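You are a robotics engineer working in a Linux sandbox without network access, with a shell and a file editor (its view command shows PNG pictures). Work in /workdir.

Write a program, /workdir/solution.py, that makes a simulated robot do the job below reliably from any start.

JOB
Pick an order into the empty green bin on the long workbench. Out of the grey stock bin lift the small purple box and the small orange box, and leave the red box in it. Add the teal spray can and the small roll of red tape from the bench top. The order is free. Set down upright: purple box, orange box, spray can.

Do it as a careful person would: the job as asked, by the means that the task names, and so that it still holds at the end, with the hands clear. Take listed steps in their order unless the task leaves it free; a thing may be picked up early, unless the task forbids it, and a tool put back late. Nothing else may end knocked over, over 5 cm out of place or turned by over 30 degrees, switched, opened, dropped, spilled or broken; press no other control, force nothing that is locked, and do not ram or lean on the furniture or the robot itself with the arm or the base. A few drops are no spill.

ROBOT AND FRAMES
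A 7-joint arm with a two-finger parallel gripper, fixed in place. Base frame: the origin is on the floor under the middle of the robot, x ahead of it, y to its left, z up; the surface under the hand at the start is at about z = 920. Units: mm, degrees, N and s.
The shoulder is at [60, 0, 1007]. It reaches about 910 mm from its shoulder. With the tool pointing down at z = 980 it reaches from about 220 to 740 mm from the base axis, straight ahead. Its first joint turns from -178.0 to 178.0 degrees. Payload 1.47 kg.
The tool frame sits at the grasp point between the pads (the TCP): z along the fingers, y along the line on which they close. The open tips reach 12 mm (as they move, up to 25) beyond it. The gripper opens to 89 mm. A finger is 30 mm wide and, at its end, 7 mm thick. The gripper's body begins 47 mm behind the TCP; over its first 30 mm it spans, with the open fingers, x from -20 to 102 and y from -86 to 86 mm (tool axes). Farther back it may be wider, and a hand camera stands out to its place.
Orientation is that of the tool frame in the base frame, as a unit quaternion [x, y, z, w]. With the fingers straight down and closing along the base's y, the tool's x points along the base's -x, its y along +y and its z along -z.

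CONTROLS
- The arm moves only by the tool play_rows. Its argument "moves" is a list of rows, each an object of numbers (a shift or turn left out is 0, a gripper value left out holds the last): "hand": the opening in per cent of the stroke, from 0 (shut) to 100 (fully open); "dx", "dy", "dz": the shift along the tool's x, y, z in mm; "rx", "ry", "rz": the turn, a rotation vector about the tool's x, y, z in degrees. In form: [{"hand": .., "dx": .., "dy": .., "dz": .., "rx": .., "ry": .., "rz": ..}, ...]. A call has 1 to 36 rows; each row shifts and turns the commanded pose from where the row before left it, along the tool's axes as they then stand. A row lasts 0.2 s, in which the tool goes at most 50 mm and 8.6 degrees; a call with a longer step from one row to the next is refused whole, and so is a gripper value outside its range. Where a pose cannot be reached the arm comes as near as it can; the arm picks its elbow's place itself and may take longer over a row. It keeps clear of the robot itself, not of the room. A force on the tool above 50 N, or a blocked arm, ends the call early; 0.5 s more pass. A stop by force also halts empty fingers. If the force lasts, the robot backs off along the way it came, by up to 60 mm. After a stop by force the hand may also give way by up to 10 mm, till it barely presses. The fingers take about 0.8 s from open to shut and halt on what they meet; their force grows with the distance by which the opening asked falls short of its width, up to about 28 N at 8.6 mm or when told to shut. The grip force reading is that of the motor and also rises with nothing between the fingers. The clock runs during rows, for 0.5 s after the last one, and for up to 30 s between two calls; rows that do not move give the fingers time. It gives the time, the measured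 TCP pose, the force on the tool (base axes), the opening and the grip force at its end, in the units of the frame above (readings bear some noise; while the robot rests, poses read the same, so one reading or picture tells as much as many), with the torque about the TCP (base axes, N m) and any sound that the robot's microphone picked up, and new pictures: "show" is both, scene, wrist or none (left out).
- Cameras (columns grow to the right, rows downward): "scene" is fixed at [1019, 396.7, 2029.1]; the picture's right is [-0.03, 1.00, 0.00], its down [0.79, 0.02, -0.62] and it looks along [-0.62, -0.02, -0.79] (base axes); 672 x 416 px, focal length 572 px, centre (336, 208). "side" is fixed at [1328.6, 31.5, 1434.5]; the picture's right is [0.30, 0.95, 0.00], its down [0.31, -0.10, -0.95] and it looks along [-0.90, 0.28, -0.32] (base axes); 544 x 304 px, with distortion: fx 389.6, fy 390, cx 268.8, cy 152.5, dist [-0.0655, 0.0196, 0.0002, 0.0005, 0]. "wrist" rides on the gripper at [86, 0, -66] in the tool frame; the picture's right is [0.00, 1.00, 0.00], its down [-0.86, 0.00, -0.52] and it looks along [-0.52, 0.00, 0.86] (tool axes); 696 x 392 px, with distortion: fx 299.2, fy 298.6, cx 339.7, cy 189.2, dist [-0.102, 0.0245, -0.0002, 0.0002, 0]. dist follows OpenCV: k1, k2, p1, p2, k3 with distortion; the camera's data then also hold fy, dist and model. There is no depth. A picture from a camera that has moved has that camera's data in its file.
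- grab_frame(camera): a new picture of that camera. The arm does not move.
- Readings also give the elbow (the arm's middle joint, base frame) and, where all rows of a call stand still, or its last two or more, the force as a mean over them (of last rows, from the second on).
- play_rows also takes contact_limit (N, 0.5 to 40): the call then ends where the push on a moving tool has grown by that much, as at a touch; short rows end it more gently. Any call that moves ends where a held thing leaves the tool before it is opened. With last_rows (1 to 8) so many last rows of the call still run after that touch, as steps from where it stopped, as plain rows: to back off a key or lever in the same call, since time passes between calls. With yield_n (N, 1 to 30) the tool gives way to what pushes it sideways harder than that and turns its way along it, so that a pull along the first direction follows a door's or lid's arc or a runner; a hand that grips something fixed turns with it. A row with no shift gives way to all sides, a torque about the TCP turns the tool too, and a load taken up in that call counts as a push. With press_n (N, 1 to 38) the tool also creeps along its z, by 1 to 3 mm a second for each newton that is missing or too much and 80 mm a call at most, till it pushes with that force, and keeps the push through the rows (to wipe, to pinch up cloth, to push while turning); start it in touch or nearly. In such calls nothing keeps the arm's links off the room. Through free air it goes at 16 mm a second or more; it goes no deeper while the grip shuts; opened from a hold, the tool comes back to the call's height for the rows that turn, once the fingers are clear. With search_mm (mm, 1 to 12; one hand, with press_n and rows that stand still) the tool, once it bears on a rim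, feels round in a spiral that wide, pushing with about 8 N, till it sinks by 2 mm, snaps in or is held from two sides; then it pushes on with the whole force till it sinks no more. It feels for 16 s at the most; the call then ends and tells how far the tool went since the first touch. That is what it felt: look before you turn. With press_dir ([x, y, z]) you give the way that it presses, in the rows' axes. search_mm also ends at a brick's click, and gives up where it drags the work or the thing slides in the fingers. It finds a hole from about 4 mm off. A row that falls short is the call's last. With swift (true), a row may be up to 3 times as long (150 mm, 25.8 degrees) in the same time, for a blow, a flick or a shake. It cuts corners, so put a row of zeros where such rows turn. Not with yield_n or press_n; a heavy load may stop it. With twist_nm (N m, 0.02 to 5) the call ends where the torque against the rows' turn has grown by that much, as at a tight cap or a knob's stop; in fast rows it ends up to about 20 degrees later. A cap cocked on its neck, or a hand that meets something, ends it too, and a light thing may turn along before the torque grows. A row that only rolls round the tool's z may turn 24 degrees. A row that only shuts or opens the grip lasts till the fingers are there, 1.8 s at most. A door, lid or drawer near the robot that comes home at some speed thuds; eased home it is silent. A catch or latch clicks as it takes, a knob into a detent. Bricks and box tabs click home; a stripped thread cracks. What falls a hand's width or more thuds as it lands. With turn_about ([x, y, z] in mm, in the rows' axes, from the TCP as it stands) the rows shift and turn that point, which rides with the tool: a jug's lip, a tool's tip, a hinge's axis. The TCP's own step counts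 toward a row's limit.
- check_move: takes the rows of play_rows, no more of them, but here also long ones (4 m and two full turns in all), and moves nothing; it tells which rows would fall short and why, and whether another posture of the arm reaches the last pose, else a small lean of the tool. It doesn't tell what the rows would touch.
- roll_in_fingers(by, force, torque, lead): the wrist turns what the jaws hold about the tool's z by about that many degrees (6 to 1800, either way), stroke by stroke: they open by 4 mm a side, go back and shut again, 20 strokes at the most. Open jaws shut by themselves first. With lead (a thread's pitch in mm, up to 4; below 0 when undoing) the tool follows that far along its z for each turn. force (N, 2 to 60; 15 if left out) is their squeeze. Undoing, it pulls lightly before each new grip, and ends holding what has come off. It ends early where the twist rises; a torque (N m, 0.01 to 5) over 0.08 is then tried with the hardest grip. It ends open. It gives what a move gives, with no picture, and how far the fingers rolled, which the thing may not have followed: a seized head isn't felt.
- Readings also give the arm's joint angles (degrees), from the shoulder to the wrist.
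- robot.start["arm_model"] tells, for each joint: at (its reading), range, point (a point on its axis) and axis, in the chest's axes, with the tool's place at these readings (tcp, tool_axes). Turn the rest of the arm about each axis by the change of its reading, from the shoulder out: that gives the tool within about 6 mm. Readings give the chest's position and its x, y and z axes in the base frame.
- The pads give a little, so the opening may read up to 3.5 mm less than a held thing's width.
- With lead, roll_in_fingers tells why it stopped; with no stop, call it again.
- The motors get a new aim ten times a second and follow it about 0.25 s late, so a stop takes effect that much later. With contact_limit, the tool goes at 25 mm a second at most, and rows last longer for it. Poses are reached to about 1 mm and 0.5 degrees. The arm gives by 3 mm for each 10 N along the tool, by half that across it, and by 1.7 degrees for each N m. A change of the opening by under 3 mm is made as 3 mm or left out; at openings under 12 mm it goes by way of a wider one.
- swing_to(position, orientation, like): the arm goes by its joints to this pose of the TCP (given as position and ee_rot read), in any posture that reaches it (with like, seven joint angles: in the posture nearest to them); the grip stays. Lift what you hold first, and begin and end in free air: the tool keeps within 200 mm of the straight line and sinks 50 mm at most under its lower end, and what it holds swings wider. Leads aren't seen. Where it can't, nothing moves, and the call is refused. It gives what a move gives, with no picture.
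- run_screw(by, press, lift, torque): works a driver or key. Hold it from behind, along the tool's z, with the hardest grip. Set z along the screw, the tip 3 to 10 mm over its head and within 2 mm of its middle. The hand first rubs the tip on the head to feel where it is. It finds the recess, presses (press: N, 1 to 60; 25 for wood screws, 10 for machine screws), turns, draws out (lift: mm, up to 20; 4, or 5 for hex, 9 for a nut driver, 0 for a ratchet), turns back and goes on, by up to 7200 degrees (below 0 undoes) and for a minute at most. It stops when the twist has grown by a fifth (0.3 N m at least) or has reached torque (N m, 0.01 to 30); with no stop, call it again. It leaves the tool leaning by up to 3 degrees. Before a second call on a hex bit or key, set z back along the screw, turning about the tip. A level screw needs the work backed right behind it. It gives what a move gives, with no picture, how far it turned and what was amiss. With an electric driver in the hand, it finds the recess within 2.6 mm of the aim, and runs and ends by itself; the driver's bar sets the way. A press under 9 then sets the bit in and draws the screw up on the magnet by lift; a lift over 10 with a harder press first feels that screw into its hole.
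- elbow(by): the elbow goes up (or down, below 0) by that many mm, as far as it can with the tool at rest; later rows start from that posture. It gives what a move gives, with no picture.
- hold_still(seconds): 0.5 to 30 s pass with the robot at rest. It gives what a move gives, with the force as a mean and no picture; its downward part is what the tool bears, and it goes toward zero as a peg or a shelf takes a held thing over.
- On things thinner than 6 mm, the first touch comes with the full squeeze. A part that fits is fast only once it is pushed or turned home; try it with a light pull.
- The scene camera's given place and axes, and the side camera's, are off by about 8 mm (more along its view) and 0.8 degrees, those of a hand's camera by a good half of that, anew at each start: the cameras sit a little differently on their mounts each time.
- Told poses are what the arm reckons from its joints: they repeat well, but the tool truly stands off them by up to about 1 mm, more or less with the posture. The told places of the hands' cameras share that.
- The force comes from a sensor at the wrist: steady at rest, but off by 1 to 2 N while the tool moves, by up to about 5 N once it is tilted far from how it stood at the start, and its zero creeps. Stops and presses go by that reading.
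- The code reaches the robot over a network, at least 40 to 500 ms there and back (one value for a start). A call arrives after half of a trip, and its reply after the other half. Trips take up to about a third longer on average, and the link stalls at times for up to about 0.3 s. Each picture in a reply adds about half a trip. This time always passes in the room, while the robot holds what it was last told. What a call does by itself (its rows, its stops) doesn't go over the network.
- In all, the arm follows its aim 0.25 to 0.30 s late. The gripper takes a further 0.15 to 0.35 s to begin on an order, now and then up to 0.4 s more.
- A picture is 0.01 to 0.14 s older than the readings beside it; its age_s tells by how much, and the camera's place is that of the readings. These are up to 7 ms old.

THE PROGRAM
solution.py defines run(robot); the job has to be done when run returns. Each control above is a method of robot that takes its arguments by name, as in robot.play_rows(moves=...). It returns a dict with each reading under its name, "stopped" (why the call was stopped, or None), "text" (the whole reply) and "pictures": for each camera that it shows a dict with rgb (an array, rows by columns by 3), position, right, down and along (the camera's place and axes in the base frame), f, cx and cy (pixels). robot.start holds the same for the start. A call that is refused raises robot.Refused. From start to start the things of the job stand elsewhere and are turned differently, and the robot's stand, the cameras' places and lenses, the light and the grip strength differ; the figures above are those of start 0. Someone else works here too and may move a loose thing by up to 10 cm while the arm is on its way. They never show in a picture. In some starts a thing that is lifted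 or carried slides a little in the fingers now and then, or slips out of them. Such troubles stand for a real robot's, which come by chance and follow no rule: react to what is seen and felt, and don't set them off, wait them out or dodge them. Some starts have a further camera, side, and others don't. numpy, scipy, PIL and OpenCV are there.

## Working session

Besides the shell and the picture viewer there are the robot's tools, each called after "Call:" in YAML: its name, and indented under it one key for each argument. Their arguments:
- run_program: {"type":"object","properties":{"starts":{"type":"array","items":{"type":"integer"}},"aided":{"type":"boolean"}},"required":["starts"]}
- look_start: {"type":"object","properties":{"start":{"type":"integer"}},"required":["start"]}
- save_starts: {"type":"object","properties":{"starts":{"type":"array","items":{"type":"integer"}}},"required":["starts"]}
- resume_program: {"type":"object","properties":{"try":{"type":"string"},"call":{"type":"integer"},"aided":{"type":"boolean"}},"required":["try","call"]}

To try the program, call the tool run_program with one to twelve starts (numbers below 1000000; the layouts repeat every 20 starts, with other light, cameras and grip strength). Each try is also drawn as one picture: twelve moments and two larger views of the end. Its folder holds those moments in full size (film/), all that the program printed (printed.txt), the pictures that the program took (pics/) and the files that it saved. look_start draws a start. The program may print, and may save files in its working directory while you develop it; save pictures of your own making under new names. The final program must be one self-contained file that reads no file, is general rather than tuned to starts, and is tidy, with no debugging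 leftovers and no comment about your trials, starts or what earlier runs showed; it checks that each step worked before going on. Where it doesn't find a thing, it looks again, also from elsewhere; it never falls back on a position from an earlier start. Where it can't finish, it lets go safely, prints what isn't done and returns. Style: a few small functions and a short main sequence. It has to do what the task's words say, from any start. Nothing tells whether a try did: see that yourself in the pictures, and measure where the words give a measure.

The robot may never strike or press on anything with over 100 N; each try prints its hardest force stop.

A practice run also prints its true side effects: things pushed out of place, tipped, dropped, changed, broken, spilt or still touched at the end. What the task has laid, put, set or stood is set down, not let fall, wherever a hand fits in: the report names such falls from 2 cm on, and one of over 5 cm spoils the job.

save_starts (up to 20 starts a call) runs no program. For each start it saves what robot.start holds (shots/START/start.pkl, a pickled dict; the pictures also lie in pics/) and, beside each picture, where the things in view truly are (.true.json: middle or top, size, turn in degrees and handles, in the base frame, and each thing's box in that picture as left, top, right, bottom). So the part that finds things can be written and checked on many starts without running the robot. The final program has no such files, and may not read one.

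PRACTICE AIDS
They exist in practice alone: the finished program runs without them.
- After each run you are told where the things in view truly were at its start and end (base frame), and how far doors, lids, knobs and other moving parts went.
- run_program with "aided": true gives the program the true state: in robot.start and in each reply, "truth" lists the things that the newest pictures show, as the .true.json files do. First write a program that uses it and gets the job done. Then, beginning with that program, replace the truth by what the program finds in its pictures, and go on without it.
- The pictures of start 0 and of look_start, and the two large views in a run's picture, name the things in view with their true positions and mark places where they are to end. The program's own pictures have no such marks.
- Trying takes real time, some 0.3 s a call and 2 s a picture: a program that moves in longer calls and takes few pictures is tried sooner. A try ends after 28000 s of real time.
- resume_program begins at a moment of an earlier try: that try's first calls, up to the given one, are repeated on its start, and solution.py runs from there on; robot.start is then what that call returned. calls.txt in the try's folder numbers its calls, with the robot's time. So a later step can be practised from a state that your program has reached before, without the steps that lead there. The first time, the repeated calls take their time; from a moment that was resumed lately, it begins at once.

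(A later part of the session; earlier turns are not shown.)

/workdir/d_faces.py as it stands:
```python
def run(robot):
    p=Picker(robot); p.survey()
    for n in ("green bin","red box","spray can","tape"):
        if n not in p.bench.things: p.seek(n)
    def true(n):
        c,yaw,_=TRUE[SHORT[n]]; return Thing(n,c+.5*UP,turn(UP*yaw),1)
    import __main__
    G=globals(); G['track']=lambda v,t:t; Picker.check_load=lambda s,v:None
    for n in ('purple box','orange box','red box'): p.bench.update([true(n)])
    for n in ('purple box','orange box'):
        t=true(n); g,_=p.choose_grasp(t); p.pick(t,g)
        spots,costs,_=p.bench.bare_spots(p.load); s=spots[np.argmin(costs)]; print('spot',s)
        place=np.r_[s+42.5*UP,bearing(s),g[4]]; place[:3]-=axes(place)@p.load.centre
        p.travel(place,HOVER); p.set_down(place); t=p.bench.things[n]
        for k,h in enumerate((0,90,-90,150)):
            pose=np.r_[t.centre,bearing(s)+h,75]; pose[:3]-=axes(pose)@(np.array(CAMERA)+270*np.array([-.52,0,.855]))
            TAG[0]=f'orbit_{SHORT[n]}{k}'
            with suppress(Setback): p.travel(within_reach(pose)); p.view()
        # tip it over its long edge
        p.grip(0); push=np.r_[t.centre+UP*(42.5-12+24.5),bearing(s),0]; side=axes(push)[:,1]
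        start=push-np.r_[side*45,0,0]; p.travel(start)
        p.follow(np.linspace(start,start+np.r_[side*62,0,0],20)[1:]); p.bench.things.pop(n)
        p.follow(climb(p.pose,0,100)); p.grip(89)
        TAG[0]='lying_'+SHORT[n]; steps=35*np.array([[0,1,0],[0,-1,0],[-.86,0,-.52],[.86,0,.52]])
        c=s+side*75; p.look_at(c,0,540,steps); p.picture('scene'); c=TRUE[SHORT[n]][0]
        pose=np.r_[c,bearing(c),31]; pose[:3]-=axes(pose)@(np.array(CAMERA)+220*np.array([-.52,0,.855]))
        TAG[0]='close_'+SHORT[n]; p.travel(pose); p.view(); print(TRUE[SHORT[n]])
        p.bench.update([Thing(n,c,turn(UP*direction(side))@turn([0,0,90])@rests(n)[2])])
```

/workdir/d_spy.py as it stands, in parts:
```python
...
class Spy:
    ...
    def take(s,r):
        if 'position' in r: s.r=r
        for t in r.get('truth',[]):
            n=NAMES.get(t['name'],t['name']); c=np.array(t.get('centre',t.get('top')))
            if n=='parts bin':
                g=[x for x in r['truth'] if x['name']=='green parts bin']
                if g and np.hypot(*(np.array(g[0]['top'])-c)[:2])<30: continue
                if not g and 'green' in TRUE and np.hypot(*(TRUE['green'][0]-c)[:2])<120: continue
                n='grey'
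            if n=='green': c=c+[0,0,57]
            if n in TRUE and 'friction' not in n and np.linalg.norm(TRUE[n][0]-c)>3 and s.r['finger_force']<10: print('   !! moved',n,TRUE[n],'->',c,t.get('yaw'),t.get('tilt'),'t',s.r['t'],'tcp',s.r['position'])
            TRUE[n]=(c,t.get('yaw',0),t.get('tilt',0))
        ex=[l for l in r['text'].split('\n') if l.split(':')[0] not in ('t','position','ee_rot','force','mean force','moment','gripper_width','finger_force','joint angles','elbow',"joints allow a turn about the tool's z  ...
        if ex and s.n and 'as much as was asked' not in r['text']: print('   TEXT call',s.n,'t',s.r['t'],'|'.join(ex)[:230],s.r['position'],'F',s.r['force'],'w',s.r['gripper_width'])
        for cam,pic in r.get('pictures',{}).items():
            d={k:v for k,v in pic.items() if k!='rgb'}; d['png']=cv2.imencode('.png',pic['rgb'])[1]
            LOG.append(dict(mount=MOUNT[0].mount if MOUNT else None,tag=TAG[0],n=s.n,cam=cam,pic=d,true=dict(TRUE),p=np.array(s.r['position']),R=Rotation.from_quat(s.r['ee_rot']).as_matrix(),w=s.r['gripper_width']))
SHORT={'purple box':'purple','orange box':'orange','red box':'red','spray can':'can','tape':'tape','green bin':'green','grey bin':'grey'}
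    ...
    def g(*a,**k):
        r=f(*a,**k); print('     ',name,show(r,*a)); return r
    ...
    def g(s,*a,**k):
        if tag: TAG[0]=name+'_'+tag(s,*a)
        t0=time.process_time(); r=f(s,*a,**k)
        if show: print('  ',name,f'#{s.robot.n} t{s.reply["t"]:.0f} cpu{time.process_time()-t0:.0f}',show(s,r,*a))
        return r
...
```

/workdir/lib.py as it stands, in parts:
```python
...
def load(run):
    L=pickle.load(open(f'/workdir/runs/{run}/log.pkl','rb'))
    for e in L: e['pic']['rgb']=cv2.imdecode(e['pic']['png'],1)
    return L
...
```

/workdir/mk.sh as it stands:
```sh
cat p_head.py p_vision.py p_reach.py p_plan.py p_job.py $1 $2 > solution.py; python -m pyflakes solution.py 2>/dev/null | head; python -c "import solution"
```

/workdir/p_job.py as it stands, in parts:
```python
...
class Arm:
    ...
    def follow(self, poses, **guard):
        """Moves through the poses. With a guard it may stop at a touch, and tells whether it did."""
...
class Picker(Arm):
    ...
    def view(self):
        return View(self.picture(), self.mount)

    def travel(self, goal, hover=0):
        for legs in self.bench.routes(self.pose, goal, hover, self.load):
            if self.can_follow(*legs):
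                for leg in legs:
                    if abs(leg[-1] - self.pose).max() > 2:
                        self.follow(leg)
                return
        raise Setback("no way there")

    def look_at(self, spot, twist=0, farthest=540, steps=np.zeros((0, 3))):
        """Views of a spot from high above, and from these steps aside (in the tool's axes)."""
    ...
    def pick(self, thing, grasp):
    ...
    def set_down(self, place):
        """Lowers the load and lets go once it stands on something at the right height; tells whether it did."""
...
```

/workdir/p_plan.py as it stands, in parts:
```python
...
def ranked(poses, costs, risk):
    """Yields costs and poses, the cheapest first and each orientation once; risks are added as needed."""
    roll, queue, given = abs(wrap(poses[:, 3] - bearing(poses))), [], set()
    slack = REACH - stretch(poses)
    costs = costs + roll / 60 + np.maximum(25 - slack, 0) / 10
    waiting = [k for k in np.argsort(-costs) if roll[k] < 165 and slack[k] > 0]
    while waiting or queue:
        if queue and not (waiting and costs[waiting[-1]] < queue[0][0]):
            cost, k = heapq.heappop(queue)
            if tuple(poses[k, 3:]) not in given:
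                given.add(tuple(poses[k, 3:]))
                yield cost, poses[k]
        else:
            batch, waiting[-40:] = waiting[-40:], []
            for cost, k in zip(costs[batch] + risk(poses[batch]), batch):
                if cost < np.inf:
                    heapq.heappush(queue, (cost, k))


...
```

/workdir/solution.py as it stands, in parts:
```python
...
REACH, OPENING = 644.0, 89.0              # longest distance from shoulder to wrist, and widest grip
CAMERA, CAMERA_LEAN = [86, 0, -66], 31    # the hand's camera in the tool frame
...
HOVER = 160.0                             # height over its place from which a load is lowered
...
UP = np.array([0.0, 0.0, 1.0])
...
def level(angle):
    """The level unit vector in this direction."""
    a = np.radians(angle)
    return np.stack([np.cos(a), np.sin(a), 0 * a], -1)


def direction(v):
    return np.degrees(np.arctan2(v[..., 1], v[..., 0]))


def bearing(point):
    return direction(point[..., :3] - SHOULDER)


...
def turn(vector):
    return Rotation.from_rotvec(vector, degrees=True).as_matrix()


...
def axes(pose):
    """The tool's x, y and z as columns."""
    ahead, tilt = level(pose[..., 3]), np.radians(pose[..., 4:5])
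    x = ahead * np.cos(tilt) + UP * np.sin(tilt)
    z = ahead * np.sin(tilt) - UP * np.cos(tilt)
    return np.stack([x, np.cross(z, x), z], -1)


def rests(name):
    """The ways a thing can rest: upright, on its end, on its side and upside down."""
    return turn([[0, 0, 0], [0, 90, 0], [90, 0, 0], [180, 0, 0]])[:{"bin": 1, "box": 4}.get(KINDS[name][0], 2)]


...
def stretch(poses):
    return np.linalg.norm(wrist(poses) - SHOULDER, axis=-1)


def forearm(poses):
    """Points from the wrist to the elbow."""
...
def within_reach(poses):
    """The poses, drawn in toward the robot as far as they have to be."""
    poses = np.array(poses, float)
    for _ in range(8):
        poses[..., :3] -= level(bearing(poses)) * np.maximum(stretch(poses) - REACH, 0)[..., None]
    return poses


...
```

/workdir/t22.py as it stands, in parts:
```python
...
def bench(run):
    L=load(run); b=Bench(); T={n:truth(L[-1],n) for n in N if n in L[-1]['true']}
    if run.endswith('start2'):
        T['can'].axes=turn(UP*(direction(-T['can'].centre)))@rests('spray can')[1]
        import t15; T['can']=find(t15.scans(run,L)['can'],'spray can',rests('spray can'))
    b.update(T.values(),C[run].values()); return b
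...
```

```bash
cd /workdir
python - <<'E'
s=open('p_plan.py').read()
s=s.replace("""    slack = REACH - stretch(poses)
    costs = costs + roll / 60 + np.maximum(25 - slack, 0) / 10
    waiting = [k for k in np.argsort(-costs) if roll[k] < 165 and slack[k] > 0]
""","""    slack, sideways = REACH - stretch(poses), abs(np.sin(np.radians(roll)) * np.sin(np.radians(poses[:, 4])))
    costs = costs + roll / 60 + 8 * sideways ** 2 + np.maximum(25 - slack, 0) / 10
    waiting = [k for k in np.argsort(-costs) if roll[k] < 165 and slack[k] > 0 and sideways[k] < 0.6]
""")
open('p_plan.py','w').write(s)
s=open('p_job.py').read()
s=s.replace("""                        self.follow(leg)
                return
""","""                        self.follow(leg)
                    if self.reply["elbow"][2] < forearm(self.pose)[-1, 2] - 35:
                        self.reply = self.robot.elbow(by=200)
                return
""")
open('p_job.py','w').write(s)
s=open('d_spy.py').read()
s=s.replace("""        if 'position' in r: s.r=r
""","""        if 'position' in r:
            s.r=r; a=Arm(s); a.reply=r; d=np.array(r['elbow'])-forearm(a.pose)[-1]
            if d[2]<-35 and not r.get('pictures'): print('   elbow',s.n,d,a.pose,r['joint angles'])
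""").replace("'friction' not in n and","'friction' not in n and 'caster' not in n and")
s=s.replace("""not in ('t','position',""","""not in ('hardest press of base, trunk or arm so far','stops so far','t','position',""")
open('d_spy.py','w').write(s)
s=open('d_faces.py').read()
i=s.index("        place=np.r_["); j=s.index("        TAG[0]='lying_'")
s=s[:i]+'''        place=np.r_[s+42.5*UP,bearing(s)+50,g[4]]; place[:3]-=axes(place)@p.load.centre
        p.travel(place,HOVER); p.set_down(place); t=p.bench.things[n]
        pose=np.r_[t.centre,bearing(s),80]; pose[:3]-=axes(pose)@(np.array(CAMERA)+230*np.array([-.52,0,.855]))
        TAG[0]=f'orbit_{SHORT[n]}'; p.travel(within_reach(pose)); p.view()
        t=true(n); g=np.r_[t.centre+UP*25,place[3],0]; p.pick(t,g); p.travel(np.r_[g[:3]+UP*45,bearing(s)+90,0]); side=axes(p.pose)[:,1]
        sg=np.sign(side@level(bearing(s)))
        p.reply=robot.play_rows(moves=[{'rx':-6.*sg}]*10+[{'dx':0.},{'hand':100.},{'dx':0.},{'dx':0.}]+[{'dz':-15.}]*7+[{'rx':6.*sg}]*10); p.load=None; p.bench.things.pop(n)
'''+s[j:]
s=s.replace("c=s+side*75;","c=s;").replace("s=spots[np.argmin(costs)]","s=spots[np.argmin(costs+abs(bearing(spots)-55)/10)]").replace("turn(UP*direction(side))@turn([0,0,90])@rests(n)[2]","turn(UP*TRUE[SHORT[n]][1])@rests(n)[2]")
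open('d_faces.py','w').write(s)
E
sh mk.sh d_faces.py d_spy.py
```

```text
(no output)
```

Call:
run_program:
  starts: [2]
  aided: true

```text
start 2: the program crashed; ended at 111 s after 85 calls; force stops 0; side effects: rivets box is still touched; picture: runs/016_start2/film.png
truly, at the start (base frame, mm): rivets box middle [99.0, 495.0, 965.0], turned -135.0 degrees; green parts bin top [435.0, 94.0, 923.0], turned 40.0 degrees; wall anchors box middle [0.0, 594.0, 965.0], turned -135.0 degrees; starting fluid spray can middle [659.0, 561.0, 953.0], turned 148.0 degrees; electrical tape roll middle [163.0, 349.0, 929.0], turned -123.0 degrees; duct tape roll middle [352.0, 706.0, 1211.0], turned -45.0 degrees; parts bin middle [78.0, 573.0, 980.0], turned -135.0 degrees; roofing nails box middle [113.0, 608.0, 965.0], turned -135.0 degrees; friction tape roll middle [385.0, 738.0, 1211.0], turned -45.0 degrees; emery cloth roll middle [417.0, 771.0, 1211.0], turned -45.0 degrees; quart varnish can middle [465.0, 681.0, 981.0], turned -17.0 degrees
truly, at the end (base frame, mm): rivets box middle [98.0, 495.0, 968.0], turned -135.0 degrees; green parts bin top [435.0, 94.0, 923.0], turned 40.0 degrees; wall anchors box middle [0.0, 594.0, 965.0], turned -135.0 degrees; starting fluid spray can middle [659.0, 561.0, 953.0], turned 148.0 degrees; electrical tape roll middle [163.0, 349.0, 929.0], turned -123.0 degrees; parts bin middle [78.0, 573.0, 980.0], turned -135.0 degrees; roofing nails box middle [113.0, 608.0, 965.0], turned -135.0 degrees; duct tape roll middle [352.0, 706.0, 1211.0], turned -45.0 degrees; quart trim enamel can middle [367.0, 769.0, 981.0], turned -44.0 degrees; quart varnish can middle [465.0, 681.0, 981.0],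 turned -17.0 degrees; quart rust primer can middle [273.0, 867.0, 981.0], turned -7.0 degrees; friction tape roll middle [385.0, 738.0, 1211.0], turned -45.0 degrees; sandpaper box middle [-185.0, 816.0, 945.0], turned -31.0 degrees
Traceback (most recent call last):
ValueError: attempt to get argmin of an empty sequence
Traceback (most recent call last):
  File "solution.py", line 1067, in run
    try: _run(Spy(robot))
         ~~~~^^^^^^^^^^^^
  File "solution.py", line 976, in run
    spots,costs,_=p.bench.bare_spots(p.load); s=spots[np.argmin(costs+abs(bearing(spots)-55)/10)]; print('spot',s)
                                                      ~~~~~~~~~^^^^^^^^^^^^^^^^^^^^^^^^^^^^^^^^^
ValueError: attempt to get argmin of an empty sequence
```

```bash
cd /workdir && ls && cat mk.sh && cat p_head.py p_vision.py
```

```text
aided1.py
clouds.pkl
col.py
d_collect.py
d_collect2.py
d_faces.py
d_spy.py
feats.pkl
hand.pkl
hv.py
lay.py
lib.py
mk.sh
mounts.pkl
mounts2.pkl
old_head.py
old_vision.py
ov.py
p_head.py
p_job.py
p_plan.py
p_reach.py
p_vision.py
pics
ref.pkl
runs
sheet.py
shots
slides.py
solution.py
start0
t1.py
t10.py
t11.py
t12.py
t13.pkl
t13.py
t14.py
t15.py
t16.py
t17.py
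t18.py
t19.py
t2.py
t20.py
t21.py
t22.py
t23.py
t24.py
t25.py
t3.py
t4.py
t5.py
t6.py
t7.py
t8.py
t9.py
v
cat p_head.py p_vision.py p_reach.py p_plan.py p_job.py $1 $2 > solution.py; python -m pyflakes solution.py 2>/dev/null | head; python -c "import solution"
"""Picks an order (two boxes, a spray can, a roll of tape) into the green bin.

Things are found by fitting their outlines to colour masks, other clutter by stereo
from the wrist camera. A tool pose is (x, y, z, heading, tilt): heading is the direction
of the hand's camera side, and tilt swings the fingers from straight down toward it.
Units are mm and degrees.
"""
import heapq
import itertools
from contextlib import suppress
from dataclasses import dataclass, replace
from functools import cache

import cv2
import numpy as np
from scipy import ndimage, optimize
from scipy.spatial import cKDTree
from scipy.spatial.transform import Rotation

BENCH, FLOOR, RIM = 920.0, 923.0, 1040.0  # heights of the bench top, a bin's floor and its rim
WALL = 6.0                                # thickness of a bin's wall
SHOULDER = np.array([60.0, 0.0, 1007.0])
REACH, OPENING = 644.0, 89.0              # longest distance from shoulder to wrist, and widest grip
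CAMERA, CAMERA_LEAN = [86, 0, -66], 31    # the hand's camera in the tool frame
EYE = 1390.0                              # height from which the bench is looked over
HOVER = 160.0                             # height over its place from which a load is lowered
SWEEP = np.array([0, 20, 45, 75, 110, 150])  # heights at which a way down or up is checked
TILTS = np.arange(-60, 81, 5)
PRESS_WIDTH = 12.0                        # opening with which the fingertips press on a thing
MAST, MAST_HEAD = [-88, 168], [-75, 190, 1535]
UP = np.array([0.0, 0.0, 1.0])
ORDER = ("tape", "purple box", "orange box", "spray can")
SLOTS = {"tape": (27, 0), "box": (35, 70), "can": (-48, 0)}  # best places, across and along the green bin
RANDOM = np.random.default_rng(0)


# length, width, height and corner radius
SIZES = {"bin": (206, 306, 120, 15), "box": (90, 60, 85, 0), "can": (66, 66, 200, 33), "tape": (60, 60, 19, 30)}
# Shape, colour, the heights and insets of the rings that it is drawn from, and from the bottom up
# which bands between them have that colour (X: all round, w: on the wide sides, .: nowhere).
KINDS = {"green bin": ("bin", "green", (-60, 60), (4, 0), "XXX"),
         "grey bin": ("bin", "grey", (-60, 60), (4, 0), "XXX"),
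         "red box": ("box", "red", (-42.5, -15, 37, 42.5), 0, "X.wXX"),
         "purple box": ("box", "purple", (-42.5, -25, 37, 42.5), 0, "Xw.XX"),
         "orange box": ("box", "orange", (-42.5, -15, 37, 42.5), 0, "X.wXX"),
         "spray can": ("can", "teal", (-100, -88, -35, 54, 99), (0, 1.5, 1.5, 2.5, 4.5), "..X.XX"),
         "tape": ("tape", "red", (-9.5, -9.5, 9.5, 9.5), (11, 0, 0, 11), ".XXX.")}
# middle hue, half of the hue range and least saturation
COLOURS = {"green": (120, 30, 0.35), "teal": (173, 19, 0.33), "purple": (265, 28, 0.25),
           "orange": (20, 8, 0.56), "red": (-2, 14, 0.5)}


# ---------------------------------------------------------------- geometry

def wrap(angle):
    return (np.asarray(angle) + 180) % 360 - 180


def unit(v):
    return v / np.maximum(np.linalg.norm(v, axis=-1, keepdims=True), 1e-9)


def level(angle):
    """The level unit vector in this direction."""
    a = np.radians(angle)
    return np.stack([np.cos(a), np.sin(a), 0 * a], -1)


def direction(v):
    return np.degrees(np.arctan2(v[..., 1], v[..., 0]))


def bearing(point):
    return direction(point[..., :3] - SHOULDER)


def radius(point):
    return np.linalg.norm(point[..., :2] - SHOULDER[:2], axis=-1)


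def turn(vector):
    return Rotation.from_rotvec(vector, degrees=True).as_matrix()


def outside(a, b):
    """The distance from a corner, given the distances from its two sides."""
    return np.hypot(np.maximum(a, 0), np.maximum(b, 0)) + np.minimum(np.maximum(a, b), 0)


def grid(*values):
    return np.stack(np.meshgrid(*values, indexing="ij"), -1).reshape(-1, len(values)).astype(float)


def axes(pose):
    """The tool's x, y and z as columns."""
    ahead, tilt = level(pose[..., 3]), np.radians(pose[..., 4:5])
    x = ahead * np.cos(tilt) + UP * np.sin(tilt)
    z = ahead * np.sin(tilt) - UP * np.cos(tilt)
    return np.stack([x, np.cross(z, x), z], -1)


def rests(name):
    """The ways a thing can rest: upright, on its end, on its side and upside down."""
    return turn([[0, 0, 0], [0, 90, 0], [90, 0, 0], [180, 0, 0]])[:{"bin": 1, "box": 4}.get(KINDS[name][0], 2)]


@cache
def rings(name):
    """A thing's surface about its middle, as rings of points from the bottom up."""
    shape, _, heights, insets, _ = KINDS[name]
    length, width, _, corner = SIZES[shape]
    count = {"box": 4, "bin": 12}.get(shape, 24)
    outward = level((np.arange(count) + 0.5) * 360 / count)
    ring = np.sign(outward) * [length / 2 - corner, width / 2 - corner, 0] + corner * outward
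    stack = np.array([ring + UP * z - outward * inset for z, inset in np.broadcast(heights, insets)])
    return np.r_[stack[:1] * UP, stack, stack[-1:] * UP]


@cache
def borders(name):
    """Points where a thing's colour may end in a picture.

    Each has its place, its piece of the border, its face's normal, and the normal of the
    face beyond the border if that has the colour too.
    """
    here, beside = rings(name), np.roll(rings(name), -1, axis=1)
    corners = np.stack([here[:-1], beside[:-1], beside[1:], here[1:]], 2)
    normals = unit(np.cross(corners[:, :, 2] - corners[:, :, 0], corners[:, :, 3] - corners[:, :, 1]))
    paint = np.array(list(KINDS[name][4]))[:, None]
    normals *= ((paint == "X") | (paint == "w") & (abs(normals[..., 1]) > 0.9))[..., None]
    samples = []
    for (band, side), (k, (up, on)) in itertools.product(np.argwhere(normals.any(-1)),
                                                         enumerate(((-1, 0), (0, 1), (1, 0), (0, -1)))):
        start, end = corners[band, side, [k, (k + 1) % 4]]
        count = int(np.ceil(np.linalg.norm(end - start) / (22 if "bin" in name else 12)))
        beyond = normals[(band + up) % len(normals), (side + on) % normals.shape[1]]
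        if beyond @ normals[band, side] < 0.9999:
            samples += [(start + (end - start) * (i + 0.5) / count, (end - start) / count, normals[band, side], beyond)
                        for i in range(count)]
    return np.array(samples).transpose(1, 0, 2)


@dataclass
class Thing:
    name: str
    centre: np.ndarray
    axes: np.ndarray
    score: float = 0.0

    @property
    def shape(self):
        return KINDS[self.name][0]

    @property
    def half(self):
        return np.array(SIZES[self.shape][:3]) / 2

    @property
    def height(self):
        return 2 * abs(self.axes[2]) @ self.half

    def local(self, points):
        return (points - self.centre) @ self.axes

    def in_hand(self, pose):
        """The thing in the frame of the tool at this pose."""
        return replace(self, centre=(self.centre - pose[:3]) @ axes(pose), axes=axes(pose).T @ self.axes)

    def carried(self, pose):
        """The thing, given in the tool frame, with the tool at this pose."""
        return replace(self, centre=pose[:3] + axes(pose) @ self.centre, axes=axes(pose) @ self.axes)

    def balls(self):
        """Small balls that line it from within."""
        points = self.centre + grid(*(np.linspace(-h, h, int(h / 7) + 2) for h in self.half)) @ self.axes.T
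        depth = -self.distance(points)
        return np.c_[points, depth][(depth > -0.1) & (depth < 10)]

    def holds(self, points):
        """Whether the points lie within it, or just over or under it."""
        return (abs(self.local(points)) < self.half + 20 * UP).all(-1)

    def distance(self, points):
        """How far the points are from it, or from its walls if it is a bin."""
        corner = SIZES[self.shape][3]
        x, y, z = np.moveaxis(abs(self.local(points)) - self.half + [corner, corner, 0], -1, 0)
        side = outside(x, y) - corner
        return outside(abs(side + WALL / 2) - WALL / 2 if self.shape == "bin" else side, z)


# ---------------------------------------------------------------- seeing

class View:
    """A picture with its camera. mount is the camera's shift and turn from its told place."""

    def __init__(self, picture, mount=np.zeros(6)):
        self.picture, self.rgb, self.masks = picture, picture["rgb"], {}
        told = np.array([picture["right"], picture["down"], picture["along"]]).T
        self.position = picture["position"] + told @ mount[:3]
        self.axes = Rotation.from_matrix(told).as_matrix() @ turn(mount[3:])
        self.lens = np.array([[picture["f"], 0, picture["cx"]],
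                              [0, picture.get("fy", picture["f"]), picture["cy"]], [0, 0, 1]])
        self.distortion = np.array(picture.get("dist", np.zeros(5)), float)

    def pixels(self, points):
        local = (points - self.position) @ self.axes
        flat = local[..., :2] / np.maximum(local[..., 2:], 1)
        r2 = np.minimum((flat ** 2).sum(-1, keepdims=True), 9)
        bent = flat * (1 + self.distortion[0] * r2 + self.distortion[1] * r2 ** 2)
        return bent * self.lens.diagonal()[:2] + self.lens[:2, 2] - 0.5

    def rays(self, pixels):
        flat = cv2.undistortPoints(np.reshape(pixels, (-1, 1, 2)) + 0.5, self.lens, self.distortion)[:, 0]
        return unit(np.c_[flat, np.ones(len(flat))] @ self.axes.T)

    def on_plane(self, pixels, height):
        rays = self.rays(pixels)
        return self.position + rays * (height - self.position[2]) / np.minimum(rays[:, 2:], -0.01)

    def mask(self, colour):
        """How far each pixel has this colour, from 0 to 1."""
        if colour not in self.masks:
            self.masks[colour] = colour_mask(self.rgb, colour)
        return self.masks[colour]

    def sample(self, colour, points):
        """The colour's mask where these points show; NaN outside the picture."""
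        return ndimage.map_coordinates(self.mask(colour), self.pixels(points).T[::-1], order=1, cval=np.nan)


def colour_mask(rgb, colour):
    image = cv2.GaussianBlur(rgb.astype(np.float32) / 255, (0, 0), 0.8)
    hue, saturation, value = cv2.split(cv2.cvtColor(image, cv2.COLOR_RGB2HSV))
    if colour == "grey":
        warmth = (image[..., 0] - image[..., 2]) / (value + 0.03)
        return np.clip((0.26 - warmth) / 0.16, 0, 1) * np.clip((0.4 - saturation) / 0.1, 0, 1)
    middle, spread, least = COLOURS[colour]
    gate = np.clip((spread - abs(wrap(hue - middle))) / 4 + 0.5, 0, 1) * np.clip((saturation - least) / 0.1 + 0.5, 0, 1)
    chroma = gate * saturation * value
    return gate * chroma / np.maximum(cv2.dilate(chroma, np.ones((5, 5))), 0.04)


def outline_score(views, name, centres, turns, band):
    """For each pose of a thing, the share of its borders with its colour inside and not outside."""
    points, piece, face, beyond = borders(name)
    colour, found, expected = KINDS[name][1], 0, 0
    for view in views:
        eyes = np.einsum("nij,ni->nj", turns, view.position - centres)
        grazing = 0.2 * np.linalg.norm(eyes, axis=1, keepdims=True)
        facing = [eyes @ normals.T - (points * normals).sum(1) > grazing for normals in (face, beyond)]
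        pose, k = np.nonzero(facing[0] & ~facing[1])
        sight = points[k] - eyes[pose]
        distance = np.linalg.norm(sight, axis=1, keepdims=True)
        outward = np.cross(sight / distance, piece[k])
        place = centres[pose] + np.einsum("nij,nj->ni", turns[pose], points[k])
        step = np.einsum("nij,nj->ni", turns[pose], unit(outward)) * np.maximum(band, 2 * distance / view.lens[0, 0])
        contrast = view.sample(colour, place - step) - view.sample(colour, place + step)
        weight = np.linalg.norm(outward, axis=1) * np.where(np.isnan(contrast), 0.3, 1)
        found += np.bincount(pose, weight * np.nan_to_num(contrast), len(centres))
        expected += np.bincount(pose, weight, len(centres)) + 20
    return found / expected


def fit(views, guess, spread, frame=np.eye(3), others=None):
    """The best pose near the guess, or near the others; spread gives shifts and turns along frame's axes."""
    centres, turns = others or (guess.centre[None], guess.axes[None])
    spread = np.array(spread, float)
    while spread.max() > 0.2:
        parents, steps = RANDOM.integers(len(centres), size=120), RANDOM.normal(size=(120, 6)) * spread
        centres = np.r_[centres, centres[parents] + steps[:, :3] @ frame.T]
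        turns = np.r_[turns, turn(steps[:, 3:] @ frame.T) @ turns[parents]]
        scores = outline_score(views, guess.name, centres, turns, min(spread[:3].max() * 0.7, guess.half[1] / 4))
        best = np.argsort(-scores)[:8]
        centres, turns, spread = centres[best], turns[best], spread * 0.7
    return Thing(guess.name, centres[0], turns[0], scores.max())


def blobs(view, name):
    """The middles of the largest patches of a thing's colour."""
    _, _, stats, middles = cv2.connectedComponentsWithStats((view.mask(KINDS[name][1]) > 0.5).astype(np.uint8))
    return [middles[k] for k in np.argsort(-stats[1:, 4])[:5] + 1 if stats[k, 4] > 40]


def match(view, name, pixel, rest):
    """The best pose in which a thing, resting like this, covers this pixel."""
    guess = Thing(name, np.zeros(3), rest)
    turns = turn(UP * RANDOM.uniform(0, 360, (1200, 1))) @ rest
    inside = np.einsum("nij,nj->ni", turns, RANDOM.uniform(-1, 1, (1200, 3)) * np.minimum(guess.half, 85))
    centres = view.on_plane(pixel, BENCH + abs(rest[2]) @ guess.half + inside[:, 2:]) - inside
    return fit([view], guess, [12, 12, 0, 0, 0, 8], others=(centres, turns))


def find(views, name, ways):
    """The best match for a thing anywhere in the first view, in any of these ways to rest."""
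    pixels = [views[0].lens[:2, 2]] * 2 if name == "grey bin" else blobs(views[0], name)
    found = [match(views[0], name, pixel, rest) for pixel in pixels for rest in ways]
    found = [fit(views, thing, [4, 4, 0, 0, 0, 2]) for thing in found if thing.score > 0.15]
    return max(found, key=lambda thing: thing.score, default=None)


def recognise(views, name):
    """The thing if the views clearly show it, resting in any way or leaning."""
    thing = find(views, name, rests(name))
    if thing and thing.shape != "bin":
        ray = unit(thing.centre - views[0].position)
        free = fit(views, thing, [20, 4, 4, 6, 6, 6], Rotation.align_vectors(ray, [1, 0, 0])[0].as_matrix())
        thing = free if free.score > thing.score + 0.12 else thing
    return thing if thing and thing.score > 0.45 else None


def track(view, thing):
    """The thing as this view shows it, near where it was or moved by a little; None if it is not clear."""
    seen = fit([view], thing, [4, 4, 0, 0, 0, 2])
    if seen.score < 0.4:
        moved = find([view], thing.name, [thing.axes])
        if moved and moved.score > 0.5 and np.linalg.norm(moved.centre - thing.centre) < 130:
            return moved
    return seen if seen.score > 0.3 else None


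def calibrate(pictures):
    """The wrist camera's mount that makes the rays to matched features meet."""
    sift, views = cv2.SIFT_create(1500, contrastThreshold=0.015), [View(p) for p in pictures]
    features = [sift.detectAndCompute(cv2.cvtColor(v.rgb, cv2.COLOR_RGB2GRAY), None) for v in views]
    pairs = []
    for i, j in itertools.combinations(range(len(views)), 2):
        if min(len(features[i][0]), len(features[j][0])) < 2:
            continue
        good = [a for a, b in cv2.BFMatcher().knnMatch(features[i][1], features[j][1], k=2)
                if a.distance < 0.75 * b.distance
                and np.hypot(*np.subtract(features[i][0][a.queryIdx].pt, features[j][0][a.trainIdx].pt)) > 5]
        if good:
            pairs.append((i, j, np.array([features[i][0][m.queryIdx].pt for m in good]),
                          np.array([features[j][0][m.trainIdx].pt for m in good])))

    def misses(mount):
        """By how much each pair of rays misses each other, and the bench top."""
        moved, result = [View(p, mount) for p in pictures], [np.zeros((0, 2))]
        for i, j, here, there in pairs:
            a, b, apart = moved[i].rays(here), moved[j].rays(there), moved[j].position - moved[i].position
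            across = np.cross(a, b)
            along = (np.cross(apart, b) * across).sum(1) / np.maximum((across ** 2).sum(1), 1e-6)
            result.append(np.c_[unit(across) @ apart, (moved[i].position[2] + along * a[:, 2] - BENCH) / 2])
        return np.vstack(result)

    mount, doubt = np.zeros(6), np.array([3, 3, 5, 0.4, 0.4, 0.4])
    for limit in (20, 8, 4, 2.5):
        near = np.cumprod(abs(misses(mount)) < limit, axis=1) > 0
        mount = optimize.least_squares(lambda m: np.r_[misses(m)[near] / 2, m / doubt], mount,
                                       loss="soft_l1", f_scale=limit / 8).x
    return mount


def smooth_costs(costs):
    """Semi-global matching: sums the cheapest paths along rows and columns."""
    total = np.zeros_like(costs)
    for axis, step in itertools.product((0, 1), (1, -1)):
        lines, sums = costs.swapaxes(0, axis)[::step], total.swapaxes(0, axis)[::step]
        path = np.zeros_like(lines[0])
        for line, line_sum in zip(lines, sums):
            near = cv2.erode(path, np.ones((1, 3)))
            path = line + np.minimum(np.minimum(path, near + 2), 25)
            path -= path.min(1, keepdims=True)
            line_sum += path
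    return total


def stereo_points(views):
    """Surface points seen in the first of five views; the others lie opposite in pairs around it."""
    def texture(view):
        image = cv2.GaussianBlur(cv2.undistort(view.rgb, view.lens, view.distortion).astype(np.float32), (0, 0), 0.8)
        image = 40 * np.log(image + 25)
        grey = image.mean(2)
        return np.dstack([cv2.Sobel(grey, -1, 1, 0) / 2, cv2.Sobel(grey, -1, 0, 1) / 2, 0.4 * image[..., ::2]])

    middle, textures = views[0], [texture(v) for v in views]
    size, to_rays = middle.rgb.shape[1::-1], middle.axes @ np.linalg.inv(middle.lens)
    nearness = np.linspace(1 / 1100, 1 / 150, 96)
    costs = np.empty((*size[::-1], len(nearness)), np.float32)
    for k, inverse in enumerate(nearness):
        errors = []
        for view, image in zip(views[1:], textures[1:]):
            warp = view.lens @ view.axes.T @ (to_rays + np.outer(middle.position - view.position, [0, 0, inverse]))
            image = cv2.warpPerspective(image, warp, size, flags=cv2.INTER_LINEAR | cv2.WARP_INVERSE_MAP)
            errors.append(cv2.blur(np.minimum(cv2.transform(abs(image - textures[0]), np.ones((1, 4))), 16), (3, 3)))
        costs[..., k] = np.minimum(*errors[:2]) + np.minimum(*errors[2:])
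    levels = cv2.medianBlur(smooth_costs(costs).argmin(2).astype(np.uint8), 5).astype(np.int16) + 1
    cv2.filterSpeckles(levels, 0, 250, 1)
    steady = ndimage.maximum_filter(levels, 5) - ndimage.minimum_filter(levels, 5) <= 2
    costs, off = cv2.blur(costs, (7, 7)), abs(np.arange(len(nearness), dtype=np.int16) + 1 - levels[..., None])
    clear = costs.min(2, where=off > 2, initial=99) > 1.35 * costs.min(2, where=off == 0, initial=99)
    rows, columns = np.nonzero((levels > 1) & (levels < len(nearness)) & steady & clear)
    inverse = cv2.blur(nearness[np.maximum(levels - 1, 0)], (5, 5))[rows, columns, None]
    points = middle.position + np.c_[columns, rows, np.ones(len(rows))] @ to_rays.T / inverse
    cells, counts = np.unique(np.round(points / 8) * 8, axis=0, return_counts=True)
    return cells[(counts >= 3) & (radius(cells) > 230)]
```

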